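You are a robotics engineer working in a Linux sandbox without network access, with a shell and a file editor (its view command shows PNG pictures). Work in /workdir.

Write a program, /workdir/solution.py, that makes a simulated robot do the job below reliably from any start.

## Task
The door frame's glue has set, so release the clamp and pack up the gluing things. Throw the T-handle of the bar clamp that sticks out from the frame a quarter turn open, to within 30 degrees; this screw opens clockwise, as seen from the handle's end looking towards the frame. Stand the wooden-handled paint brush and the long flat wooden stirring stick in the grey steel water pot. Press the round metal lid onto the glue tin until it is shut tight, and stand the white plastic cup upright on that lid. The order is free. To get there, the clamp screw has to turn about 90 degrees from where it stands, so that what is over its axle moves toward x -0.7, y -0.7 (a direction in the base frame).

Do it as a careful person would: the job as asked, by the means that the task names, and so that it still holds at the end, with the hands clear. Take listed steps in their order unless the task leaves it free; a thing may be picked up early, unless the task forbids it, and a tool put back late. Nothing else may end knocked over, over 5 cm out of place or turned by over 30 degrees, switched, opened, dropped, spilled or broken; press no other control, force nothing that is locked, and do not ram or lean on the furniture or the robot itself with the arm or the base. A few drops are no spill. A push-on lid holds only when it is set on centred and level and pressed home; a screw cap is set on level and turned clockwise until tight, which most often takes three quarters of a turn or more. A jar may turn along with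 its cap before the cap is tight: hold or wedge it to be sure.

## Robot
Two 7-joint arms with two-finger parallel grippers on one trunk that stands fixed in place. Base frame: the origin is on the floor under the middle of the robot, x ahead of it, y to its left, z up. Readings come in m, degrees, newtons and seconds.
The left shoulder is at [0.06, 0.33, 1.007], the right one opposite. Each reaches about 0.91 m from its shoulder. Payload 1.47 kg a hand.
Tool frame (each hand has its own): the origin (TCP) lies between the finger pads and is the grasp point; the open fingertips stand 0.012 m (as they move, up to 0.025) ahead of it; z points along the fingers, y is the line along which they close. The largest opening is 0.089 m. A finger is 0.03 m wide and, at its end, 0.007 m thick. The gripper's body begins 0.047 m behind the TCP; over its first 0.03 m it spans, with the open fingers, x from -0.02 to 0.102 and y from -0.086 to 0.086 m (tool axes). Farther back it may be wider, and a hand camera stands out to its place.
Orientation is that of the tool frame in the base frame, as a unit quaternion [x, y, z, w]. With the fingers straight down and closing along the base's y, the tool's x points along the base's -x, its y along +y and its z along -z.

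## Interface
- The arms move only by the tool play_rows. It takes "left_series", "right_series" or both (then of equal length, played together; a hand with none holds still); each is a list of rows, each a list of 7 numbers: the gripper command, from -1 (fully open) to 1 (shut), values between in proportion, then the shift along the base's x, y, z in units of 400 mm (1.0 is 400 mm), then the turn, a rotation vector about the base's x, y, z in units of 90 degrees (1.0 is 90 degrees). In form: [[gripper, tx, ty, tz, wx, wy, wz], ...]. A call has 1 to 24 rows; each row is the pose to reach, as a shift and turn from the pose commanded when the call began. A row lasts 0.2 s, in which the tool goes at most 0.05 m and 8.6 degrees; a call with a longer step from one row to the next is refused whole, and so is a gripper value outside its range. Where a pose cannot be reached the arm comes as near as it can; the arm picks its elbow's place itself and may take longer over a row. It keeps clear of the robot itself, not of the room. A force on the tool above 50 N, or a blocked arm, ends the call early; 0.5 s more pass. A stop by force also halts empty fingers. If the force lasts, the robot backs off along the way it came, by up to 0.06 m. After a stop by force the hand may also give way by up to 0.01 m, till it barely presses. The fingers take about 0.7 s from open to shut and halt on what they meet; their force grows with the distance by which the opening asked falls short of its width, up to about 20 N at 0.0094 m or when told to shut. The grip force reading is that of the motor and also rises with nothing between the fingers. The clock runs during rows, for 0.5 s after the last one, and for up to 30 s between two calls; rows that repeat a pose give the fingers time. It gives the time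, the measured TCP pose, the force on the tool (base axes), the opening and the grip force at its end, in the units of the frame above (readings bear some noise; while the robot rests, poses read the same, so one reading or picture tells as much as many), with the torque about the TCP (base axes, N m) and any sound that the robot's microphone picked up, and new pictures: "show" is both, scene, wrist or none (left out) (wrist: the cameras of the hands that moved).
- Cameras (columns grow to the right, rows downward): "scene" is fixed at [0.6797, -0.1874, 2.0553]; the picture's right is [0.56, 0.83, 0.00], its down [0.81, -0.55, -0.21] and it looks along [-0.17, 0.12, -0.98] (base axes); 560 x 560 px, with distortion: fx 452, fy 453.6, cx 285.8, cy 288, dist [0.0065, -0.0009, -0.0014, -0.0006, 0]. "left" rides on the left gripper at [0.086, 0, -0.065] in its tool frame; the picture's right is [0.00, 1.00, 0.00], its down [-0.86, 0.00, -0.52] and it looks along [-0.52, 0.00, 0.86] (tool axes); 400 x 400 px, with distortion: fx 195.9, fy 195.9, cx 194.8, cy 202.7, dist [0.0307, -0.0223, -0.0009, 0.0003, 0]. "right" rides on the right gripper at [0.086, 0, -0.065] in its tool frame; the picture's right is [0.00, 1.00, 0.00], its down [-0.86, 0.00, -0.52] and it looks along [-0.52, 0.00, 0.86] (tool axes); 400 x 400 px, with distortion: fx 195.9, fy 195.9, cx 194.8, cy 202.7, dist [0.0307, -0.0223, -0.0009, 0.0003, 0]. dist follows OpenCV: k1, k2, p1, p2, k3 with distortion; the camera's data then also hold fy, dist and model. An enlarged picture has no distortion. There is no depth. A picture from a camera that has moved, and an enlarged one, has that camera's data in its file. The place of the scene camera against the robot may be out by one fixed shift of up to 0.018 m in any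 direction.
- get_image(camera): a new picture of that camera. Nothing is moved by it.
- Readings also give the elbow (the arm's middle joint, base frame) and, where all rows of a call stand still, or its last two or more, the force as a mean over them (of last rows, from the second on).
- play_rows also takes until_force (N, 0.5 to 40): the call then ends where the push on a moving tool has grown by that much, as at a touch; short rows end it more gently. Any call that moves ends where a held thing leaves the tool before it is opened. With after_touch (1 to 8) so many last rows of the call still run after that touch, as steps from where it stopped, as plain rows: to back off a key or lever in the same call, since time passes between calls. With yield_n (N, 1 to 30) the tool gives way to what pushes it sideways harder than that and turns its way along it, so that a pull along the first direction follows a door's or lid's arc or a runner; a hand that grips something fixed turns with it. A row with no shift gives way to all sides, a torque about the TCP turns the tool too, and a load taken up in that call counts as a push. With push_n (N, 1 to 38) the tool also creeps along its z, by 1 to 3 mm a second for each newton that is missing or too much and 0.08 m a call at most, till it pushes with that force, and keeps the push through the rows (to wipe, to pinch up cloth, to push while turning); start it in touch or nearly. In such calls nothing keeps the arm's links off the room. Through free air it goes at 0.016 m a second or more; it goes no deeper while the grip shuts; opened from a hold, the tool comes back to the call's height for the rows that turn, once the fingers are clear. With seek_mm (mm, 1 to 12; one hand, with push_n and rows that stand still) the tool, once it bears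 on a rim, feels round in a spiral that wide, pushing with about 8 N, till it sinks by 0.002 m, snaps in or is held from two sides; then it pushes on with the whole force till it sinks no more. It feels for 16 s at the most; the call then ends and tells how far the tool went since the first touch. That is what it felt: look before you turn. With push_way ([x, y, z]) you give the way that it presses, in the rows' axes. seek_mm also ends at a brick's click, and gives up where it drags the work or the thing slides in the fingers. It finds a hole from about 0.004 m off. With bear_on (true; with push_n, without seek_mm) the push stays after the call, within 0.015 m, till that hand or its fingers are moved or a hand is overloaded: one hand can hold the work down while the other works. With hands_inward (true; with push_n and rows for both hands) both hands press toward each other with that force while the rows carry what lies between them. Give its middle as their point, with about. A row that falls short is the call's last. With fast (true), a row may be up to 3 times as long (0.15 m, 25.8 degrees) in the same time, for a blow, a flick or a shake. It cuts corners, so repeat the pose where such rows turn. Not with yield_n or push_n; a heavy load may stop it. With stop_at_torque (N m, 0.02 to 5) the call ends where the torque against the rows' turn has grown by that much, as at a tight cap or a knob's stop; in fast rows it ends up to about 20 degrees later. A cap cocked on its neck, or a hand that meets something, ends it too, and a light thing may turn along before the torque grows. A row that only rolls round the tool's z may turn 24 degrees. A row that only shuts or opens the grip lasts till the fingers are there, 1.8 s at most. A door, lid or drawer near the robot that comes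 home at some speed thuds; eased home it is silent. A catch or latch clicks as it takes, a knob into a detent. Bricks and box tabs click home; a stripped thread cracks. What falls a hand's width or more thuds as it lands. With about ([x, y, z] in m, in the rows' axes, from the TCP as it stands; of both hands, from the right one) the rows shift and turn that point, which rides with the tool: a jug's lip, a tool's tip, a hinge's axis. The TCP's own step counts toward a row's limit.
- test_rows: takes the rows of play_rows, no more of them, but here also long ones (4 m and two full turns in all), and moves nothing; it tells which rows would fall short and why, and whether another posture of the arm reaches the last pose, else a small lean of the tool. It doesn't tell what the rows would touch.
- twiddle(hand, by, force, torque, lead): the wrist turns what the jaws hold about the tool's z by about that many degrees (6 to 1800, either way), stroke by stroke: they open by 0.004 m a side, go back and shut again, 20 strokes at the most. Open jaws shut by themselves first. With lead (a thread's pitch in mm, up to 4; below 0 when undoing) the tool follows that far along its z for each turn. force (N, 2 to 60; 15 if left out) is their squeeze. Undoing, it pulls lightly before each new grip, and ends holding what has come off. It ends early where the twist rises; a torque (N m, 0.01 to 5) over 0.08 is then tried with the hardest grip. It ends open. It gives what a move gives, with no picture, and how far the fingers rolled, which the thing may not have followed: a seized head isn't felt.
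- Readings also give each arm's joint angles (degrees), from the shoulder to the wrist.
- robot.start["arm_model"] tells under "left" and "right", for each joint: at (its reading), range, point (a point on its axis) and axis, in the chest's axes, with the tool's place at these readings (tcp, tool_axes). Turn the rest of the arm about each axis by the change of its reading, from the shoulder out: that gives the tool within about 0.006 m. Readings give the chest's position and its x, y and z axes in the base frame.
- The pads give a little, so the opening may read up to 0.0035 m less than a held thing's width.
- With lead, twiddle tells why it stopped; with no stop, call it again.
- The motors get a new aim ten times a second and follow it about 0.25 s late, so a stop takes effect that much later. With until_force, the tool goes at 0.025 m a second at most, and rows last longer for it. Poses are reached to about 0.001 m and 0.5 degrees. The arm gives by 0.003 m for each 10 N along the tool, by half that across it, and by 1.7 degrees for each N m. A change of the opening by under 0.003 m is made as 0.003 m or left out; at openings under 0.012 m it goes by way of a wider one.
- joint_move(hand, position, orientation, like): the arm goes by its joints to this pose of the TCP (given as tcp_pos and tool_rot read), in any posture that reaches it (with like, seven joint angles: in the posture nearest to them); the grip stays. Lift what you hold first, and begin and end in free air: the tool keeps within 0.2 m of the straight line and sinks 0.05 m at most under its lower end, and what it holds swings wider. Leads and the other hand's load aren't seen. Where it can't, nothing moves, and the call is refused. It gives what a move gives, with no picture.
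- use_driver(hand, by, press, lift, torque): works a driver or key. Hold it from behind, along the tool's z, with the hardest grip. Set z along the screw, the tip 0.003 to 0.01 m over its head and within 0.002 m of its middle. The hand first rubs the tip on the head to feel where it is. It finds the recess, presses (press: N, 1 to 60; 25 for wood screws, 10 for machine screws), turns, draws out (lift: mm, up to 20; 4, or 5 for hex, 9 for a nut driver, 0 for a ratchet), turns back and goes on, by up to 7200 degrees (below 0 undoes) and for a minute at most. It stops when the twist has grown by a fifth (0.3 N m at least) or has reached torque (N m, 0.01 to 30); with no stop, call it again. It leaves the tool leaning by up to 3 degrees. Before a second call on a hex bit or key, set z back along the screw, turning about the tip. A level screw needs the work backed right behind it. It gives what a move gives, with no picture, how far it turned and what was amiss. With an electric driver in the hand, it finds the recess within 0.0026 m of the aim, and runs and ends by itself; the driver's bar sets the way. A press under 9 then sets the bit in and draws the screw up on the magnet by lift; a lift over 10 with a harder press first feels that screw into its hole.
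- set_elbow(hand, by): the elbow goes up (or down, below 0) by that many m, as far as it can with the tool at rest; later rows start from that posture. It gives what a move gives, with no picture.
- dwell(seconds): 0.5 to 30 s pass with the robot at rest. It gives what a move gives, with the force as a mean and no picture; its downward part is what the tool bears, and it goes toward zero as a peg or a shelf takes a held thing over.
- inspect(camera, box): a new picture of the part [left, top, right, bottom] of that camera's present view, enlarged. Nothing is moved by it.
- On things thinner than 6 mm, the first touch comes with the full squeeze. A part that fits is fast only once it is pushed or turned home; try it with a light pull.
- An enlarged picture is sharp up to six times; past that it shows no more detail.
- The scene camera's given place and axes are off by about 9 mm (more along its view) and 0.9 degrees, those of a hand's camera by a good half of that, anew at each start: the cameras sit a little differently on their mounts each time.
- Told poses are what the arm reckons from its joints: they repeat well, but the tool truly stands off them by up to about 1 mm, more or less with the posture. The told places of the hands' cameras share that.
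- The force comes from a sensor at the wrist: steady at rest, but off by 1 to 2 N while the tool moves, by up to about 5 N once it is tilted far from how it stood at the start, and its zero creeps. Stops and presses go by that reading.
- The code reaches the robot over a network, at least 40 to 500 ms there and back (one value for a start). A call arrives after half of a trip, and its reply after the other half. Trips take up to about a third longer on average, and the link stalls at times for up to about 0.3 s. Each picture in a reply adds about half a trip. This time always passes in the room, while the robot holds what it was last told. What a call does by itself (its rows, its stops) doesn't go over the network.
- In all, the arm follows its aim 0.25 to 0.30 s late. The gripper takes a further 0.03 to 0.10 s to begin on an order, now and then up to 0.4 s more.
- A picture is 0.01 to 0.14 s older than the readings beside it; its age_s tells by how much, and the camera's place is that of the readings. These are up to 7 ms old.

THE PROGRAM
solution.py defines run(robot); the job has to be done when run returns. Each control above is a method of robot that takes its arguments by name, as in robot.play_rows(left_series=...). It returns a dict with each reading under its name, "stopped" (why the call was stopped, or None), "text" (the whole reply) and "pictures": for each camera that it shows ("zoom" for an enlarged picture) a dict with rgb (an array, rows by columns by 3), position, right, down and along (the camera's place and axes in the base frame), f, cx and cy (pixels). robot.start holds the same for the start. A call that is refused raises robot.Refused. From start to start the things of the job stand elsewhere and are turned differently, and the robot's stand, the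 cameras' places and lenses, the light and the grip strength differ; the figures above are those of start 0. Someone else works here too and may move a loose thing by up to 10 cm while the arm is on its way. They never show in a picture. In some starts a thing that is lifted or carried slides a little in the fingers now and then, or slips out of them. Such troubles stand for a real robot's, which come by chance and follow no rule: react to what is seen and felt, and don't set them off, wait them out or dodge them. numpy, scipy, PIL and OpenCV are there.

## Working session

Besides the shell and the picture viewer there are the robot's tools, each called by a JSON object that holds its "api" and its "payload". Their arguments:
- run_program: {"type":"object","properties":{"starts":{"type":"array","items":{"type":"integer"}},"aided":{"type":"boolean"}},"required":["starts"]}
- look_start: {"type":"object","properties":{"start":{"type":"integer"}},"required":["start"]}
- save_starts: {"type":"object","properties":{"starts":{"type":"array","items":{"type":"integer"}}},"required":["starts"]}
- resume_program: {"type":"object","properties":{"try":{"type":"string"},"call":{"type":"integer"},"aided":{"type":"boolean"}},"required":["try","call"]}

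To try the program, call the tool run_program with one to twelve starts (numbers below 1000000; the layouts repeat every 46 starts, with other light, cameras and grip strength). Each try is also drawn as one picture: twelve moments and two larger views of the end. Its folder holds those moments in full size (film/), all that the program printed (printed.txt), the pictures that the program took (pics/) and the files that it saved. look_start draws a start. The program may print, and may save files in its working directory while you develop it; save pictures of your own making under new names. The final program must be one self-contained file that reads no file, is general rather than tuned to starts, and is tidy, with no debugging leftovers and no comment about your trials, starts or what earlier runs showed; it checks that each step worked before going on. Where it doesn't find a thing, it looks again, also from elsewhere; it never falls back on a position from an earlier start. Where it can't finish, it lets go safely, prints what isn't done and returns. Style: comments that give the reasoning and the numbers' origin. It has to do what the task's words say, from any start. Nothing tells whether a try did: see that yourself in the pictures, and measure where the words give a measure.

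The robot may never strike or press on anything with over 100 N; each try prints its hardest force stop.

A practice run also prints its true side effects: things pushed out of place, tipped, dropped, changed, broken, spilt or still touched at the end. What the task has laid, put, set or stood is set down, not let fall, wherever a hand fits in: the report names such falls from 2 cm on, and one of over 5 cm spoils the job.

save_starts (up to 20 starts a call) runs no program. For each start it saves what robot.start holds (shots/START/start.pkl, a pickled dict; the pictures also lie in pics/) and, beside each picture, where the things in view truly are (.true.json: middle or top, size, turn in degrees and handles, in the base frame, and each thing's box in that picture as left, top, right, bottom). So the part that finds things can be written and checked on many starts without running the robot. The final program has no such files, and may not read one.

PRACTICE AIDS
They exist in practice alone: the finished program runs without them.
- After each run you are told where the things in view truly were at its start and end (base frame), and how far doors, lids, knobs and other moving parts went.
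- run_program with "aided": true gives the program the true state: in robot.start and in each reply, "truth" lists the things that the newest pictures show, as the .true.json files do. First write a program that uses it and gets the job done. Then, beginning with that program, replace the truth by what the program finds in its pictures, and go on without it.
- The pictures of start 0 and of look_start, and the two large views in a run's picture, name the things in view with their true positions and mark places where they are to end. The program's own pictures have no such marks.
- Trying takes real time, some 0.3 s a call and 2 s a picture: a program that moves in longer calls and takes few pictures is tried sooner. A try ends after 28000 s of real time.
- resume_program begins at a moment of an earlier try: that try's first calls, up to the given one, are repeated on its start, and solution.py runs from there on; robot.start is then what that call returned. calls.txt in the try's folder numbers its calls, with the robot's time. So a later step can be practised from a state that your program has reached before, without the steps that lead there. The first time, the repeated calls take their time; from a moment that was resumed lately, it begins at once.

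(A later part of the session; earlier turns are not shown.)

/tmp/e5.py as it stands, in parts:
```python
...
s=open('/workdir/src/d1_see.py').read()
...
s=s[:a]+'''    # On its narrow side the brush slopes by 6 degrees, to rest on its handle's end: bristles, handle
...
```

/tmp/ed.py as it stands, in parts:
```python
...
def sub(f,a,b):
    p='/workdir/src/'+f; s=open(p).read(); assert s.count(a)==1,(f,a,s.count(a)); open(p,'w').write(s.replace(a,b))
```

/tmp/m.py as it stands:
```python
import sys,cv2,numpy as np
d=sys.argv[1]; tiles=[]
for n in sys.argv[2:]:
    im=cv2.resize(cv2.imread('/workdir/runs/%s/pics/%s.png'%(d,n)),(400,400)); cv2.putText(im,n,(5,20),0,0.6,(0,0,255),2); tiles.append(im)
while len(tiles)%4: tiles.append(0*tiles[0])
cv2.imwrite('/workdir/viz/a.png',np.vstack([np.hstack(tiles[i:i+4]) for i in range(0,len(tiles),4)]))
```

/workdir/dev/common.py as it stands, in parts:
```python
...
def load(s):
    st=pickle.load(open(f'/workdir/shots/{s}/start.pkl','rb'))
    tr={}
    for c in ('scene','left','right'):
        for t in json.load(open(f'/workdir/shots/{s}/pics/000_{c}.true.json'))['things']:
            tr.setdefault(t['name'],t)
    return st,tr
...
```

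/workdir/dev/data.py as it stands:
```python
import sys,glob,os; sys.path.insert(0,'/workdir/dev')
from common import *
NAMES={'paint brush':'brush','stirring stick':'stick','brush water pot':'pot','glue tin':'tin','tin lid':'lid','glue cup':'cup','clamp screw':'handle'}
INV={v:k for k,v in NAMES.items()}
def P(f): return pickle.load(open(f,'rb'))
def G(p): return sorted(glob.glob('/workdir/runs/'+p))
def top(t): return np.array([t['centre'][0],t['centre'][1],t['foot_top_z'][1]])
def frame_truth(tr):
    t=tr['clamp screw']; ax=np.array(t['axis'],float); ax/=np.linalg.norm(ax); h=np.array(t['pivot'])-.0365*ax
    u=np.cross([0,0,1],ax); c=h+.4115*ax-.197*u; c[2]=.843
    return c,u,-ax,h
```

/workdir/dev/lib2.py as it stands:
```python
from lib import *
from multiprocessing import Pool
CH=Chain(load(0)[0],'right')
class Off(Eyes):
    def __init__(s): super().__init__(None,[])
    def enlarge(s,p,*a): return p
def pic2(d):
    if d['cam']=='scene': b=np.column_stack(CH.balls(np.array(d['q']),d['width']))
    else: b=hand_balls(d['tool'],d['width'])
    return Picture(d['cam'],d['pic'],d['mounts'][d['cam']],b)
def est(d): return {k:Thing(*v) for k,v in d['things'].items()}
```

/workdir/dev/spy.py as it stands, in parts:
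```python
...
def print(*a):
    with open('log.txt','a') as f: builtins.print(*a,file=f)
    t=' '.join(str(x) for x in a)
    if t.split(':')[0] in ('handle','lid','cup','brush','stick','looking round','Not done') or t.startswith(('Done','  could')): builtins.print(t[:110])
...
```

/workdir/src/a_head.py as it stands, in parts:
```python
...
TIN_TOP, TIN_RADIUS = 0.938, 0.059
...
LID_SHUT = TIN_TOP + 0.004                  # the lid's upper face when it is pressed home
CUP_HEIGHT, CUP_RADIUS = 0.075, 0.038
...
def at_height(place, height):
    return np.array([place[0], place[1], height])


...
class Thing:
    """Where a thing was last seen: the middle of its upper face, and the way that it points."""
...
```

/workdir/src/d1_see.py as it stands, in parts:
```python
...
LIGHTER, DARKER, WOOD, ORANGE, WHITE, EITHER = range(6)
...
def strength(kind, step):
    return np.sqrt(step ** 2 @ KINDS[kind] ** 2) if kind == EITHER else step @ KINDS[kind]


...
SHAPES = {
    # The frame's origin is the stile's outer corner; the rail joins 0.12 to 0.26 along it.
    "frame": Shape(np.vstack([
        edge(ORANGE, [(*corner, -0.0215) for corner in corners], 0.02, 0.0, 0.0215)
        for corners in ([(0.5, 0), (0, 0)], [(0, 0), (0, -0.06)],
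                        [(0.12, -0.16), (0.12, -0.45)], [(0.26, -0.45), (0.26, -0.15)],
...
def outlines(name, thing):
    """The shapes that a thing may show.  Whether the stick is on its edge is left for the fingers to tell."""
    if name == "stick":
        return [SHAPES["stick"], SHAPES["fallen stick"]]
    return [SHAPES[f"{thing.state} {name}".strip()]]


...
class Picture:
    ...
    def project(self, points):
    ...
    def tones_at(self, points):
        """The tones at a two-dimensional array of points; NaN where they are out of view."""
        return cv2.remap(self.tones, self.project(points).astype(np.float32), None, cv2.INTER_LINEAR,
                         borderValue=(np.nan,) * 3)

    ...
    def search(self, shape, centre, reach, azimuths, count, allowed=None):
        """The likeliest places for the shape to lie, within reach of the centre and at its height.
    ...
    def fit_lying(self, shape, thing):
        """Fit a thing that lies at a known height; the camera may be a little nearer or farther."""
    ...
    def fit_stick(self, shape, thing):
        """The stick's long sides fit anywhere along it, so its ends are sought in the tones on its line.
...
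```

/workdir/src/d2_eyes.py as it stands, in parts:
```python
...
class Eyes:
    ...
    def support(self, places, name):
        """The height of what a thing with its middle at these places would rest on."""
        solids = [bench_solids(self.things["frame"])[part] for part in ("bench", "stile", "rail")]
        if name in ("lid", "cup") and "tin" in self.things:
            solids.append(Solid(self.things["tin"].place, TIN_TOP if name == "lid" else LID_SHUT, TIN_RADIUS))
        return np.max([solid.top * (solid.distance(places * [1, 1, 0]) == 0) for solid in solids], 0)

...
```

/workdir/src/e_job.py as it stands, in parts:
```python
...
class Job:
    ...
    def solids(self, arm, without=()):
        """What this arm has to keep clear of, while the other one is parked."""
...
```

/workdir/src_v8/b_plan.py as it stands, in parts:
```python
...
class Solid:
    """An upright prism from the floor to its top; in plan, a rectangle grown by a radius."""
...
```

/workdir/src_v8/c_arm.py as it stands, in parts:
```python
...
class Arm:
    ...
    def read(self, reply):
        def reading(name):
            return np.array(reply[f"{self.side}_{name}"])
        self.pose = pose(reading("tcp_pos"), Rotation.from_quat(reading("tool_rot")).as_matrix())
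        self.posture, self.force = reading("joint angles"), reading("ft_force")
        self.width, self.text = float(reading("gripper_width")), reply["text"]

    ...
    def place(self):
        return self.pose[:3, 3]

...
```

View /workdir/viz/a.png

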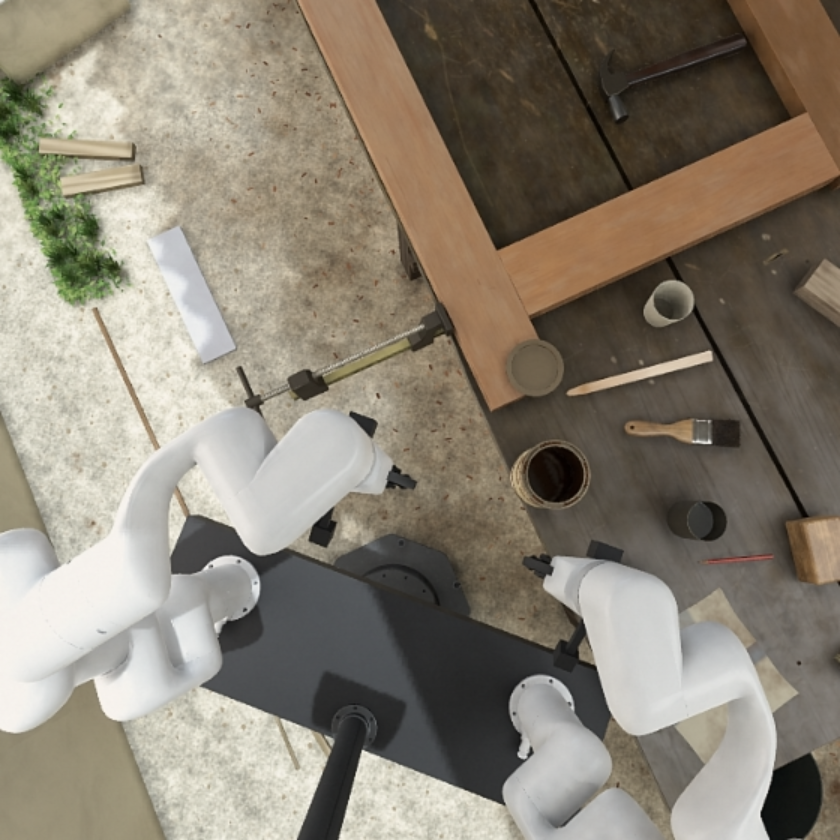

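```bash
cd /workdir; python3 - <<'E'
exec(open('/tmp/ed.py').read())
sub('d2_eyes.py','''        if name in ("lid", "cup") and "tin" in self.things:
            solids.append(Solid(self.things["tin"].place, TIN_TOP if name == "lid" else LID_SHUT, TIN_RADIUS))
''','''        under = self.things.get({"lid": "tin", "cup": "lid"}.get(name))
        if under and under.place[2] > TIN_TOP - 0.01:       # the open tin would not bear the cup
            solids.append(Solid(under.place, TIN_TOP if name == "lid" else LID_SHUT, TIN_RADIUS))
''')
E
cat > dev/t28.py <<'E'
from t20 import *
import glob,pickle
def one(f):
    d=pickle.load(open(f,'rb'))
    th=est(d)
    if not {'lid','tin','cup'}<=set(th) or th['lid'].place[2]<TIN_TOP or th['cup'].place[2]>TIN_TOP: return None
    p=pic2(d); c=p.project(th['lid'].place[None])[0]
    if np.abs(c-p.size/2).max()>0.15*p.size: return None
    g=p.search(SHAPES['cup'],at_height(th['lid'].place,LID_SHUT+CUP_HEIGHT),0.06,np.zeros(1),3)
    return round(max([p.fit_lying(SHAPES['cup'],x)[1] for x in g],default=0),2),f
fs=sorted(glob.glob('/workdir/runs/02[4-9]*/L*sceneZ*.pkl')+glob.glob('/workdir/runs/034*/L*sceneZ*.pkl'))
print(len(fs))
with Pool(2) as P_: r=sorted(filter(None,P_.map(one,fs,20)),reverse=True)
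print(len(r),r[:8])
E
cd dev; OMP_NUM_THREADS=1 timeout 550 python3 t28.py
```

```text
3649
178 [(np.float64(0.46), '/workdir/runs/026_start292/L165_sceneZ_enlarge_moved.pkl'), (np.float64(0.46), '/workdir/runs/026_start280/L168_sceneZ_enlarge_confirm.pkl'), (np.float64(0.45), '/workdir/runs/028_start333/L148_sceneZ_enlarge_confirm.pkl'), (np.float64(0.45), '/workdir/runs/028_start329/L169_sceneZ_enlarge_moved.pkl'), (np.float64(0.45), '/workdir/runs/025_start242/L174_sceneZ_enlarge_moved.pkl'), (np.float64(0.44), '/workdir/runs/034_start409/L155_sceneZ_enlarge_moved.pkl'), (np.float64(0.44), '/workdir/runs/026_start312/L168_sceneZ_enlarge_moved.pkl'), (np.float64(0.44), '/workdir/runs/026_start280/L167_sceneZ_enlarge_confirm.pkl')]
```

```bash
cd /workdir; ls runs/035_start1018/pics | grep -v json | sed -n 1,200p | tr '\n' ' ' | cut -c1-1500; echo; sed -n 140,310p src/d1_see.py
```

```text
185_scene.png 186_zoom.png 187_zoom.png 188_zoom.png 189_zoom.png 190_zoom.png 191_zoom.png 192_zoom.png 193_zoom.png 194_zoom.png 199_right.png 201_right.png 202_scene.png 203_zoom.png 208_scene.png 209_zoom.png 226_right.png 227_zoom.png 228_zoom.png 233_scene.png 234_zoom.png 235_zoom.png 238_right.png 239_zoom.png 241_zoom.png 242_zoom.png 243_zoom.png 244_zoom.png 245_zoom.png 246_zoom.png 248_right.png 249_zoom.png 252_right.png 255_right.png 256_zoom.png 257_zoom.png 262_scene.png 263_zoom.png 278_right.png 279_zoom.png 283_scene.png 284_zoom.png 285_zoom.png 286_zoom.png 287_zoom.png 288_zoom.png 289_zoom.png 292_right.png 293_zoom.png 


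def best_fit(fits):
    return max(fits, key=lambda fit: fit[1])


def twist(amounts):
    """The pose that is a shift (m) and a turn (radians) away."""
    return pose(amounts[:3], Rotation.from_rotvec(amounts[3:]).as_matrix())


def onto(eye, point, height):
    """Where the line of sight through the point is at this height."""
    return eye + (point - eye) * (height - eye[..., 2:]) / (point - eye)[..., 2:]


def level_grid(centre, offsets):
    """Points on a level square around the centre: x grows with the columns, y with the rows."""
    return centre + np.stack(np.meshgrid(offsets, offsets, 0.0), -1)[:, :, 0]


class Picture:
    """A picture with its camera, set right by what is known of the mount's error."""

    def __init__(self, camera, data, mount, balls=NO_LOAD):
        self.camera, self.balls = camera, balls
        self.told = pose(data["position"], np.column_stack([data["right"], data["down"], data["along"]]))
        self.set_right(mount)
        self.focus = np.array([data["f"], data.get("fy", data["f"])])
        self.middle = np.array([data["cx"], data["cy"]])
        self.distortion, self.size = data.get("dist", np.zeros(5)), len(data["rgb"])
        # The 10 keep the grain of dark parts from passing for colour.
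        red, green, blue = np.log(data["rgb"].astype(np.float32) + 10).transpose(2, 0, 1)
        self.tones = np.dstack([(red + green + blue) / 3, red - green, green - blue])
        # What the robot's own parts (balls in the base frame) hide is unknown.
        pixels = np.stack(np.meshgrid(*[np.arange(self.size)] * 2), -1)
        rays = unit(np.dstack([(pixels - self.middle) / self.focus, np.ones(pixels.shape[:2])]))
        for centre, radius in zip((balls[:, :3] - self.eye) @ self.pose[:3, :3], balls[:, 3]):
            if np.linalg.norm(centre) > 1.5 * radius:
                self.tones[rays @ centre > np.sqrt(centre @ centre - radius ** 2)] = np.nan

    def set_right(self, mount):
        self.pose = self.told @ twist(mount)
        self.eye = self.pose[:3, 3]

    def project(self, points):
        local = (points - self.eye) @ self.pose[:3, :3]
        x, y = np.moveaxis(local[..., :2] / np.maximum(local[..., 2:], 1e-3), -1, 0).clip(-1.6, 1.6)
        (k1, k2, p1, p2, k3), square = self.distortion, x * x + y * y
        grow = 1 + square * (k1 + square * (k2 + square * k3))
        bent = np.stack([x * grow + 2 * p1 * x * y + p2 * (square + 2 * x * x),
                         y * grow + 2 * p2 * x * y + p1 * (square + 2 * y * y)], -1)
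        return bent * self.focus + self.middle

    def pixel_at(self, point):
        """The size of a pixel there."""
        return max((point - self.eye) @ self.pose[:3, 2], 0.05) / self.focus[0]

    def tones_at(self, points):
        """The tones at a two-dimensional array of points; NaN where they are out of view."""
        return cv2.remap(self.tones, self.project(points).astype(np.float32), None, cv2.INTER_LINEAR,
                         borderValue=(np.nan,) * 3)

    def plan(self, centre, cells, cell):
        """The level plane around the centre as a map, so many cells each way."""
        tones = self.tones_at(level_grid(centre, (np.arange(-2 * cells, 2 * cells + 2) - 0.5) * cell / 2))
        return cv2.resize(tones, None, fx=0.5, fy=0.5, interpolation=cv2.INTER_AREA)

    def search(self, shape, centre, reach, azimuths, count, allowed=None):
        """The likeliest places for the shape to lie, within reach of the centre and at its height.

        allowed(places) tells where it can be at all.  Of equal places the more central one wins.
        """
        cells, margin = int(reach / shape.cell), int(shape.extent / shape.cell) + 2
        plan = self.plan(centre, cells + margin, shape.cell)
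        slope_y, slope_x = (2 * slope for slope in np.gradient(plan, axis=(0, 1)))

        @lru_cache(None)
        def edges(kind, azimuth):
            """How much each cell looks like an edge that faces that way; one out of view is a third."""
            cos, sin, _ = flat(azimuth).astype(np.float32)
            clear = (strength(kind, -slope_x * cos - slope_y * sin)
                     - 0.7 * np.abs(strength(kind, slope_x * sin - slope_y * cos))).clip(0, 1)
            clear = np.nan_to_num(clear, nan=0.3).astype(np.float32)
            return (clear + cv2.dilate(clear, np.ones((3, 3)))) / 2

        size = 2 * cells + 1
        scores = np.zeros((len(azimuths), size, size), np.float32)
        for score, azimuth in zip(scores, azimuths):
            axes = turn(azimuth * UP)
            points, normals = (each @ axes.T for each in shape.seen_from((self.eye - centre) @ axes))
            indices = np.round(onto(self.eye - centre, points, 0.0) / shape.cell).astype(int) + margin
            for kind, (x, y, _), normal in zip(shape.kinds, indices, normals):
                x, y = np.clip([x, y], 0, 2 * margin)
                score += edges(kind, 15 * round(bearing(normal) / 15))[y:y + size, x:x + size]
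        places, found = level_grid(centre, np.arange(-cells, cells + 1) * shape.cell), []
        best = scores.max(0) * (1 - 0.1 * np.linalg.norm(places - centre, axis=-1))
        if allowed:
            best *= allowed(places)
        while len(found) < count and best.max() > 0:
            y, x = np.unravel_index(best.argmax(), best.shape)
            found.append(Thing(places[y, x], azimuths[scores[:, y, x].argmax()]))
            cv2.circle(best, (int(x), int(y)), int(0.3 * margin) + 1, 0, -1)
        return found

    def fit(self, shape, guess, freedom, reach):
        """Move the shape from the guess onto the picture's edges, which are sought within reach.

        Each row of freedom is a likely error of the guess, as a twist in the shape's frame.
        Returns the pose, and the share of the outline that is seen there.
        """
        amounts, pixel = np.zeros(len(freedom)), max(self.pixel_at(guess[:3, 3]), 0.0005)
        fine = max(pixel, 0.0008)       # the outlines are no truer than this
        for reach in (max(reach, 3 * fine), 3 * fine):
            placed = guess @ twist(amounts @ freedom)
            points, normals = shape.seen_from(apply(np.linalg.inv(placed), self.eye[None])[0])
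            offsets = np.arange(-int(4 * reach / pixel) - 4, int(4 * reach / pixel) + 5) * pixel / 4
            lines = points[:, None] + offsets[:, None] * normals[:, None]
            tones = np.mean([self.tones_at(apply(placed, lines + aside * fine * shape.pieces[:, None, 3:6]))
                             for aside in (-2, -1, 0, 1, 2)], 0)
            steps = np.array([strength(kind, line[:-8] - line[8:]) for kind, line in zip(shape.kinds, tones)])
            known = np.isfinite(steps)
            steps, offsets = np.nan_to_num(steps), offsets[4:-4]
            # The logarithm would shift an edge toward its dark side, so it is undone to place it.
            plain = steps * np.nan_to_num(np.exp((tones[:, :-8, 0] + tones[:, 8:, 0]) / 2))
            peaks = steps.clip(0, 1) * (plain >= cv2.dilate(plain, np.ones((1, 9))))
            peaks[:, [0, -1]] = 0
            # Each piece is drawn to the peaks in a window that narrows as the pieces come to agree.
            rates, before = np.hstack([normals, np.cross(points, normals)]) @ freedom.T, amounts
            for window in np.geomspace(reach / 2, 0.7 * fine, 12):
                misses = offsets - (rates @ (amounts - before))[:, None]
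                pulls = peaks ** 2 * np.exp(-0.5 * (misses / window) ** 2)
                trust = 1 / (pulls.sum(1) + 0.2) / window ** 2
                amounts = amounts + np.linalg.solve(
                    rates.T * (trust * pulls.sum(1)) @ rates + np.eye(len(amounts)),
                    rates.T @ (trust * (pulls * misses).sum(1)) - amounts)
        seen = (peaks * np.exp(-0.5 * (misses / fine) ** 4)).max(1)
        in_view = (known | (np.abs(misses) > fine)).all(1)
        return guess @ twist(amounts @ freedom), seen[in_view].sum() / max(in_view.sum(), shape.shown * len(seen))

    def fit_lying(self, shape, thing):
        """Fit a thing that lies at a known height; the camera may be a little nearer or farther."""
        sight = (thing.place - self.eye) @ thing.pose[:3, :3]
        freedom = np.diag([0.01, 0.01, 0.0, 0.0, 0.0, 0.05 * bool(shape.symmetry)])
        freedom[2, :3] = 0.003 * unit(sight) + 0.015 * sight
        placed, score = self.fit(shape, thing.pose, freedom, 2.5 * shape.cell)
        if shape.shade:
            kind, *circles, low, high = shape.shade
            circles = [[radius * flat(azimuth) + height * UP for azimuth in range(0, 360, 10)]
                       for radius, height in circles]
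            steps = strength(kind, np.subtract(*self.tones_at(apply(placed, np.array(circles)))))
            score *= np.isfinite(steps).any() and low < np.nanmedian(steps) < high
        azimuth = thing.azimuth + wrap(bearing(placed[:3, 0]) - thing.azimuth)
        return replace(thing, place=onto(self.eye, placed[:3, 3], thing.place[2]), azimuth=azimuth), score

    def fit_stick(self, shape, thing):
        """The stick's long sides fit anywhere along it, so its ends are sought in the tones on its line.

        Something light beside it can mislead this, so the guess competes.  Either end may be the pointed one.
        """
        thing, runs = self.fit_lying(shape, thing)[0], np.arange(-0.3, 0.3, 0.002)
        line = thing.place + np.outer(runs, thing.along)
        left, middle, right = self.tones_at(np.array([line + aside * thing.across for aside in (0.02, 0.0, -0.02)]))
        # It has to stand out from both sides; from one alone, the bench does so beside a gap between boards.
        wood = np.minimum(strength(WOOD, middle - left), strength(WOOD, middle - right))
        wood = np.nan_to_num(wood.clip(0, 1) - 0.5)
        covered = np.convolve(wood, np.ones(round(shape.extent / 0.001)), "same")
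        place = line[np.argmax(covered - 20 * np.abs(runs))]        # with both ends hidden it stays put
        return best_fit(self.fit_lying(shape, Thing(middle, thing.azimuth + flip))
                        for middle, flip in product((place, thing.place), (0, 180)))
```

```bash
cd /workdir; python3 /tmp/m.py 035_start1018 283_scene 287_zoom 288_zoom 289_zoom; cat > dev/t29.py <<'E'
from t20 import *
import pickle
true=Thing(np.array([0.861,-0.395,0.808]),-69.0)
for n in ('L095_scene_picture_survey','L099_sceneZ_enlarge_confirm','L100_sceneZ_enlarge_confirm','L101_sceneZ_enlarge_confirm'):
    d=pickle.load(open('/workdir/runs/035_start1018/%s.pkl'%n,'rb')); p=pic2(d)
    for sh in outlines('stick',true):
        a,sa=p.fit_lying(sh,true); b,sb=p.fit_stick(sh,true); print(n,round(sa,2),round(sb,2),(b.place-true.place).round(3),round(b.azimuth,1))
    line=true.place+np.outer(np.linspace(-0.12,0.12,5),true.along)
    l,m,r=p.tones_at(np.array([line+a*true.across for a in (0.02,0,-0.02)])); print((m-l).mean(0).round(2),(m-r).mean(0).round(2),strength(WOOD,m-l).round(1))
E
cd dev; python3 t29.py
```

```text
L095_scene_picture_survey 0.71 0.74 [-0.002  0.001  0.   ] 110.8
L095_scene_picture_survey 0.37 0.37 [0.002 0.001 0.   ] -69.5
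[ 0.98 -0.    0.01] [0.95 0.02 0.02] [1.7 1.8 1.9 2.1 2.3]
L099_sceneZ_enlarge_confirm 0.68 0.67 [ 0.002 -0.004  0.   ] -69.2
L099_sceneZ_enlarge_confirm 0.08 0.22 [ 0.075 -0.19   0.   ] 109.0
[ 0.8  -0.17 -0.05] [ 0.77 -0.16 -0.02] [0.2 0.3 0.3 0.7 1.3]
L100_sceneZ_enlarge_confirm 0.67 0.67 [ 0.002 -0.004  0.   ] -69.2
L100_sceneZ_enlarge_confirm 0.41 0.41 [0.006 0.002 0.   ] -69.4
[ 0.81 -0.17 -0.04] [ 0.76 -0.16 -0.02] [0.2 0.2 0.4 0.7 1.3]
L101_sceneZ_enlarge_confirm 0.68 0.68 [ 0.002 -0.004  0.   ] -69.2
L101_sceneZ_enlarge_confirm 0.42 0.42 [0.006 0.002 0.   ] -69.4
[ 0.81 -0.18 -0.05] [ 0.77 -0.16 -0.02] [0.2 0.3 0.3 0.7 1.2]
```

View /workdir/viz/a.png

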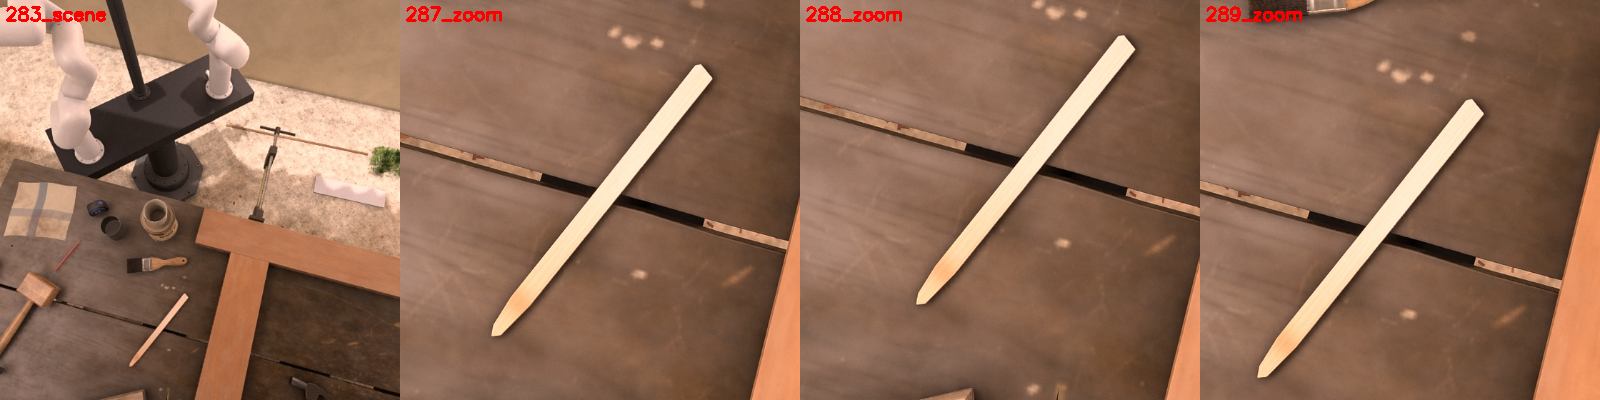

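```bash
cd /workdir; cat dev/spy.py | head -60; sed -n 1,30p dev/lib.py
```

```text
import pickle, builtins, time as _time
np.set_printoptions(suppress=True,precision=4,linewidth=170)
_log=[]
def print(*a):
    with open('log.txt','a') as f: builtins.print(*a,file=f)
    t=' '.join(str(x) for x in a)
    if t.split(':')[0] in ('handle','lid','cup','brush','stick','looking round','Not done') or t.startswith(('Done','  could')): builtins.print(t[:110])
_NAMES={'paint brush':'brush','stirring stick':'stick','brush water pot':'pot','glue tin':'tin','tin lid':'lid','glue cup':'cup','clamp screw':'handle'}
class Spy:
    """dev only: logs what the truth says after each call"""
    def __init__(s,robot):
        s._r=robot; s.start=robot.start; s.Refused=robot.Refused; s.last={}; s.n=0; s.tool=None; s.w=0.089; s.gf=0; s.raw={}; s.job=None; s.q=None
    def __getattr__(s,name):
        f=getattr(s._r,name)
        def call(**kw):
            s.n+=1
            try: r=f(**kw)
            except s.Refused as e:
                print('  #%d %s REFUSED %s'%(s.n,name,str(e)[:200])); raise
            if 'right_tcp_pos' in r:
                s.tool=pose(np.array(r['right_tcp_pos']),Rotation.from_quat(r['right_tool_rot']).as_matrix()); s.w=r['right_gripper_width']; s.gf=r['right_grip_force']; s.q=r['right_joint angles']
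            if name in('play_rows','joint_move','test_rows','dwell'):
                ex=[l[:170] for l in r['text'].split('\n') if not l.startswith(('left_','right_','chest','time','every row','truth')) and 'joints allow' not in l and 'changed by as much' not in l]
                if ex: print('  #%d %s'%(s.n,name),ex)
            for t in r.get('truth',[]) if s.tool is not None else []:
                n=t['name']; s.raw[n]=t; c=np.array(t['centre'],float); rel=s.tool[:3,:3].T@(c-s.tool[:3,3])
                if n in s.last and n not in('wooden wedge','clamp screw','clamp jaw','packing block'):
                    d=np.linalg.norm(c-s.last[n][0]); dr=np.linalg.norm(rel-s.last[n][1])
                    if d>0.003 and dr>0.003 and (s.last[n][2]>=s.n-4 or s.gf<3):
                        print('  #%d(%d) MOVED'%(s.n,s.last[n][2]),n,s.last[n][0],'->',c,'rel',s.last[n][1].round(3),'->',rel.round(3),'tilt',t.get('tilt'),'yaw',t.get('yaw'),'w',s.w)
                s.last[n]=(c,rel,s.n)
            if name in('get_image','inspect'):
                cam=kw['camera']; import sys as _s
                tag='_'.join(_s._getframe(k).f_code.co_name.strip('<>') for k in (2,3))
                pickle.dump(dict(pic=r['pictures']['zoom' if name=='inspect' else cam],all=dict(s.raw),cam=cam,tag=tag,tool=s.tool,width=s.w,q=s.q,mounts=s.job.eyes.mounts,things=dict((k,(v.place,v.azimuth)) for k,v in s.job.things.items())),open('L%03d_%s%s_%s.pkl'%(s.n,cam,'Z'*(name=='inspect'),tag),'wb'))
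            return r
        return call
_confirm=Eyes.confirm
def _c(s,name,picture,guesses):
    ok=_confirm(s,name,picture,guesses); spy=s.robot; t={_NAMES.get(k):v for k,v in spy.raw.items()}
    if not ok: print('    #%d %s %s not seen'%(spy.n,picture.camera,name)); return ok
    th=s.things[name]; k='handle' if name=='frame' else name
    if k in t:
        t=t[k]; az=t.get('yaw',0) if name in RODS else 0
        if k=='handle':
            ax=unit(np.array(t['axis'],float)); p=np.array(t['pivot'])-.0365*ax; az=bearing(ax)
            if name=='frame': p=at_height(p+.4115*ax-.197*np.cross(UP,ax),FRAME); az+=90
        else: p=at_height(t['centre'],t['foot_top_z'][1])
        e=(th.place-p)*1000
        print('    #%d %s %s err %.1f %.1f %.1f az %.1f s %.2f%s'%(spy.n,picture.camera,name,e@flat(az),e@flat(az+90),e[2],wrap(th.azimuth-az),ok,' WRONG' if np.abs(e).max()>(6 if s.mounts['right'].any() else 60) else ''))
    else: print('    #%d %s %s at'%(spy.n,picture.camera,name),th.place,round(th.azimuth,1))
    return ok
Eyes.confirm=_c
_bar=Eyes.bar_angle
def _b(s,arm):
    a=_bar(s,arm); print('    bar',a,arm.side,'true',s.robot.raw.get('clamp screw',{}).get('now')); return a
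Eyes.bar_angle=_b
_st=Eyes.stands
def _s(s,name,*a):
import sys,time; sys.path.insert(0,'/workdir/dev')
from data import *
exec(''.join(open(f'/workdir/src/{n}.py').read() for n in ('a_head','b_plan','c_arm','d1_see','d2_eyes')))
np.set_printoptions(suppress=True,precision=3,linewidth=170)
def true_things(tr):
    out={}
    for k,t in tr.items():
        n=NAMES.get(k)
        if n=='handle':
            c,u,v,h=frame_truth(tr); out['handle']=Thing(at_height(h,AXLE),bearing(-v)); out['frame']=Thing(c,bearing(u))
        elif n: out[n]=Thing(top(t),t['yaw'] if n in('brush','stick') else 0.0)
    return out
def hand_balls(tool,width):
    b=np.vstack([finger_balls(width),HAND_BALLS[:6]]); return np.column_stack([apply(tool,b[:,:3]),b[:,3]])
def pic_of(d):
    b=hand_balls(d['tool'],d['width']) if d.get('tool') is not None and d['cam']!='scene' else NO_LOAD
    return Picture(d['cam'],d['pic'],np.zeros(6),b)
```

```bash
cd /workdir/dev; cat > t30.py <<'E'
from t20 import *
import glob,pickle
def fix(p,rgb):
    red,green,blue=np.log(rgb.astype(np.float32)+10).transpose(2,0,1)
    red=np.where(rgb[...,0]>=245,np.maximum(red,green+np.median(red-green)),red)
    t=np.dstack([(red+green+blue)/3,red-green,green-blue]); t[np.isnan(p.tones)]=np.nan; p.tones=t
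def one(f):
    d=pickle.load(open(f,'rb')); rgb=d['pic']['rgb']; out=[]
    if (rgb[...,0]>=245).mean()<0.002 or not d['mounts']['right'].any(): return out
    p=pic2(d); todo=[]
    for k,t in d['all'].items():
        n=NAMES.get(k)
        if n not in('stick','brush','cup','lid','tin','pot'): continue
        th=Thing(top(t),t['yaw'] if n in('brush','stick') else 0.0)
        if n in('stick','brush') and th.place[2]>0.82: continue
        if n=='cup' and t.get('tilt',0)>20: continue
        c=p.project(th.place[None])[0]
        if np.abs(c-p.size/2).max()>0.3*p.size: continue
        todo.append((n,th,p.fit_lying(SHAPES[n],th)[1]))
    fix(p,rgb)
    return [(n,round(float(a),2),round(float(p.fit_lying(SHAPES[n],th)[1]),2),f[14:]) for n,th,a in todo]
fs=sorted(f for f in glob.glob('/workdir/runs/0[23]*/L*.pkl') if f[14:17]>='024' and ('confirm' in f or 'look' in f or 'view' in f))
print(len(fs)); fs=fs[::2]
with Pool(2) as P_: r=sum(P_.map(one,fs,20),[])
pickle.dump(r,open('/tmp/t30.pkl','wb'))
for n in('stick','brush','cup','lid','tin','pot'):
    x=np.array([e[1:3] for e in r if e[0]==n]); s=SHAPES[n].sure
    print(n,len(x),'mean',x.mean(0).round(3),'gained',((x[:,0]<s)&(x[:,1]>=s)).sum(),'lost',((x[:,0]>=s)&(x[:,1]<s)).sum(),'better',(x[:,1]>x[:,0]+.03).sum(),'worse',(x[:,1]<x[:,0]-.03).sum())
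print(sorted((e for e in r),key=lambda e:e[2]-e[1])[:6])
E
OMP_NUM_THREADS=1 timeout 570 python3 t30.py
```

```text
6456
stick 306 mean [0.871 0.876] gained 5 lost 2 better 27 worse 13
brush 267 mean [0.793 0.787] gained 0 lost 1 better 1 worse 8
cup 226 mean [0.678 0.68 ] gained 0 lost 0 better 5 worse 0
lid 351 mean [0.621 0.621] gained 0 lost 0 better 0 worse 0
tin 282 mean [0.294 0.294] gained 0 lost 0 better 0 worse 0
pot 183 mean [0.866 0.866] gained 0 lost 0 better 0 worse 0
[('stick', 0.81, 0.72, '034_start401/L191_rightZ_enlarge_confirm.pkl'), ('stick', 0.88, 0.81, '024_start204/L172_right_picture_look.pkl'), ('stick', 0.9, 0.84, '026_start312/L228_right_picture_look.pkl'), ('brush', 0.6, 0.54, '026_start308/L083_right_picture_look.pkl'), ('stick', 0.99, 0.93, '035_start1018/L063_rightZ_enlarge_confirm.pkl'), ('stick', 0.99, 0.93, '035_start1018/L105_rightZ_enlarge_confirm.pkl')]
```

```bash
cd /workdir; python3 dev/build.py; wc -l solution.py; awk 'length>120' solution.py | head; python3 -m pyflakes solution.py 2>&1 | head; python3 - <<'E'
import ast,re,collections
src=open('/workdir/solution.py').read(); t=ast.parse(src)
names=collections.Counter(re.findall(r'[A-Za-z_]\w*',src))
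for n in ast.walk(t):
    if isinstance(n,(ast.FunctionDef,ast.ClassDef)) and names[n.name]<2 and not n.name.startswith('__'): print('unused',n.name)
    if isinstance(n,ast.Name) and isinstance(n.ctx,ast.Store) and names[n.id]<2: print('unused var',n.id)
E
grep -n -i -E "trial|debug|try [0-9]|start [0-9]|truth|pickle|open\(" solution.py; rm -rf src_v9; cp -r src src_v9; cp solution.py solution_v9.py; sed -n 1,148p src/a_head.py
```

```text
2025 solution.py
python3.13: No module named pyflakes
"""Release the bar clamp and pack up the gluing things.

The job is done in this order: clamp, lid, cup, brush, stick.  Brush and stick come last because
they stand tall in the pot and would be in the way of the other work; the wide brush goes in first.

Each step looks for its things, plans with a model of the arms and the room, looks again from
close by just before it touches anything, and checks the outcome.  A step that goes wrong is
begun again from a fresh look.  Lengths are in metres, angles in degrees, forces in newtons.
"""
from dataclasses import dataclass, field, replace
from functools import lru_cache
from itertools import product

import cv2
import numpy as np
from scipy.optimize import least_squares
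from scipy.spatial.transform import Rotation

# Sizes of the workplace and its things, measured in rectified pictures and by touch.
BENCH = 0.800           # height of the bench top
FRAME = 0.843           # height of the door frame's upper face
STILE_WIDTH = 0.139     # the frame's member that lies along the bench's edge
BENCH_MARGIN = 0.012    # by this much the bench reaches past the stile
AXLE = 0.824            # height of the clamp screw
BAR_HALF, BAR_RADIUS = 0.077, 0.0065        # the T-handle's cross bar
TIN_TOP, TIN_RADIUS = 0.938, 0.059
LID_THICK, LID_RADIUS = 0.007, 0.055
LID_SHUT = TIN_TOP + 0.004                  # the lid's upper face when it is pressed home
CUP_HEIGHT, CUP_RADIUS = 0.075, 0.038
CUP_AXIS, CUP_SLOPE = 0.034, 7.0            # of the tapered cup on its side: its middle's height, its axis' rise
POT_TOP, POT_FLOOR, POT_RADIUS = 0.895, 0.805, 0.036
ON_EDGE = BENCH + 0.05  # the top of a brush that has fallen so as to stand on its narrow side

# The gripper.  Its fingers swing on links, so the tips advance as they shut.
FULL_OPEN = 0.089
TIP_BY_OPENING = ([0.0, 0.02, 0.03, 0.045, 0.06, 0.07, 0.08, 0.089],
                  [0.0242, 0.0253, 0.025, 0.0238, 0.0211, 0.0189, 0.0158, 0.0124])
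FINGER_HALF = 0.015     # half a finger's width
CAMERA_PLACE = np.array([0.086, 0.0, -0.065])       # in the tool frame
CAMERA_LEAN = 31.2      # the hand camera looks this far off the tool's z, toward the fingers

UP = np.array([0.0, 0.0, 1.0])


class Trouble(Exception):
    """Something did not go as planned; the step has to begin again from a new look."""


class NoRoute(Trouble):
    """The arm cannot get there.  Nothing has touched anything."""


# ---------------------------------------------------------------------------------- geometry

def unit(vector):
    return vector / np.linalg.norm(vector, axis=-1, keepdims=True)


def flat(azimuth):
    """The level unit vector that points at this azimuth."""
    return np.array([np.cos(np.radians(azimuth)), np.sin(np.radians(azimuth)), 0.0])


def bearing(vector):
    return float(np.degrees(np.arctan2(vector[1], vector[0])))


def wrap(angle):
    return (angle + 180.0) % 360.0 - 180.0


def at_height(place, height):
    return np.array([place[0], place[1], height])


def apart(first, second):
    """Distance of two places as seen from above."""
    return float(np.hypot(first[0] - second[0], first[1] - second[1]))


def turn(rotation_vector):
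    return Rotation.from_rotvec(rotation_vector, degrees=True).as_matrix()


def pose(place, axes):
    """A 4 x 4 transform; stacks of places and axes give a stack of them."""
    result = np.zeros(np.shape(place)[:-1] + (4, 4))
    result[..., :3, :3], result[..., :3, 3], result[..., 3, 3] = axes, place, 1.0
    return result


def apply(transform, points):
    """Carry points (n x 3) by a transform, or by each of a stack of transforms."""
    return points @ np.swapaxes(transform[..., :3, :3], -1, -2) + transform[..., None, :3, 3]


def shifted(transform, shift):
    return pose(transform[:3, 3] + shift, transform[:3, :3])


def backed(transform, distance):
    """The tool's pose drawn back along its fingers."""
    return shifted(transform, -distance * transform[:3, 2])


def hand_pose(place, azimuth, tilt, roll=0.0):
    """Fingers tilted from straight down toward the azimuth; with no roll the camera leads."""
    ahead, tilt = flat(azimuth), np.radians(tilt)
    x = ahead * np.cos(tilt) + UP * np.sin(tilt)
    z = ahead * np.sin(tilt) - UP * np.cos(tilt)
    return pose(place, np.column_stack([x, np.cross(z, x), z]) @ turn(roll * UP))


def tip_ahead(opening):
    return float(np.interp(opening, *TIP_BY_OPENING))


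def between(start, end, step, angle):
    """Evenly spaced poses from start (left out) to end; both may be stacks of poses."""
    shift = end[..., :3, 3] - start[..., :3, 3]
    swing = Rotation.from_matrix(end[..., :3, :3] @ np.swapaxes(start[..., :3, :3], -1, -2))
    swing = swing.as_rotvec(degrees=True)
    count = max(np.linalg.norm(shift, axis=-1).max() / step,
                np.linalg.norm(swing, axis=-1).max() / angle)
    shares = np.linspace(0.0, 1.0, int(count) + 2)[1:]
    return [pose(start[..., :3, 3] + share * shift, turn(share * swing) @ start[..., :3, :3])
            for share in shares]


@dataclass
class Thing:
    """Where a thing was last seen: the middle of its upper face, and the way that it points."""
    place: np.ndarray
    azimuth: float = 0.0
    state: str = ""     # after a slip: "fallen" on its side, where a cup's place is on its axis, or "upturned"

    @property
    def along(self):
        return flat(self.azimuth)

    @property
    def across(self):
        """The level direction to its left."""
        return flat(self.azimuth + 90.0)

    @property
    def pose(self):
        return pose(self.place, turn(self.azimuth * UP))
```

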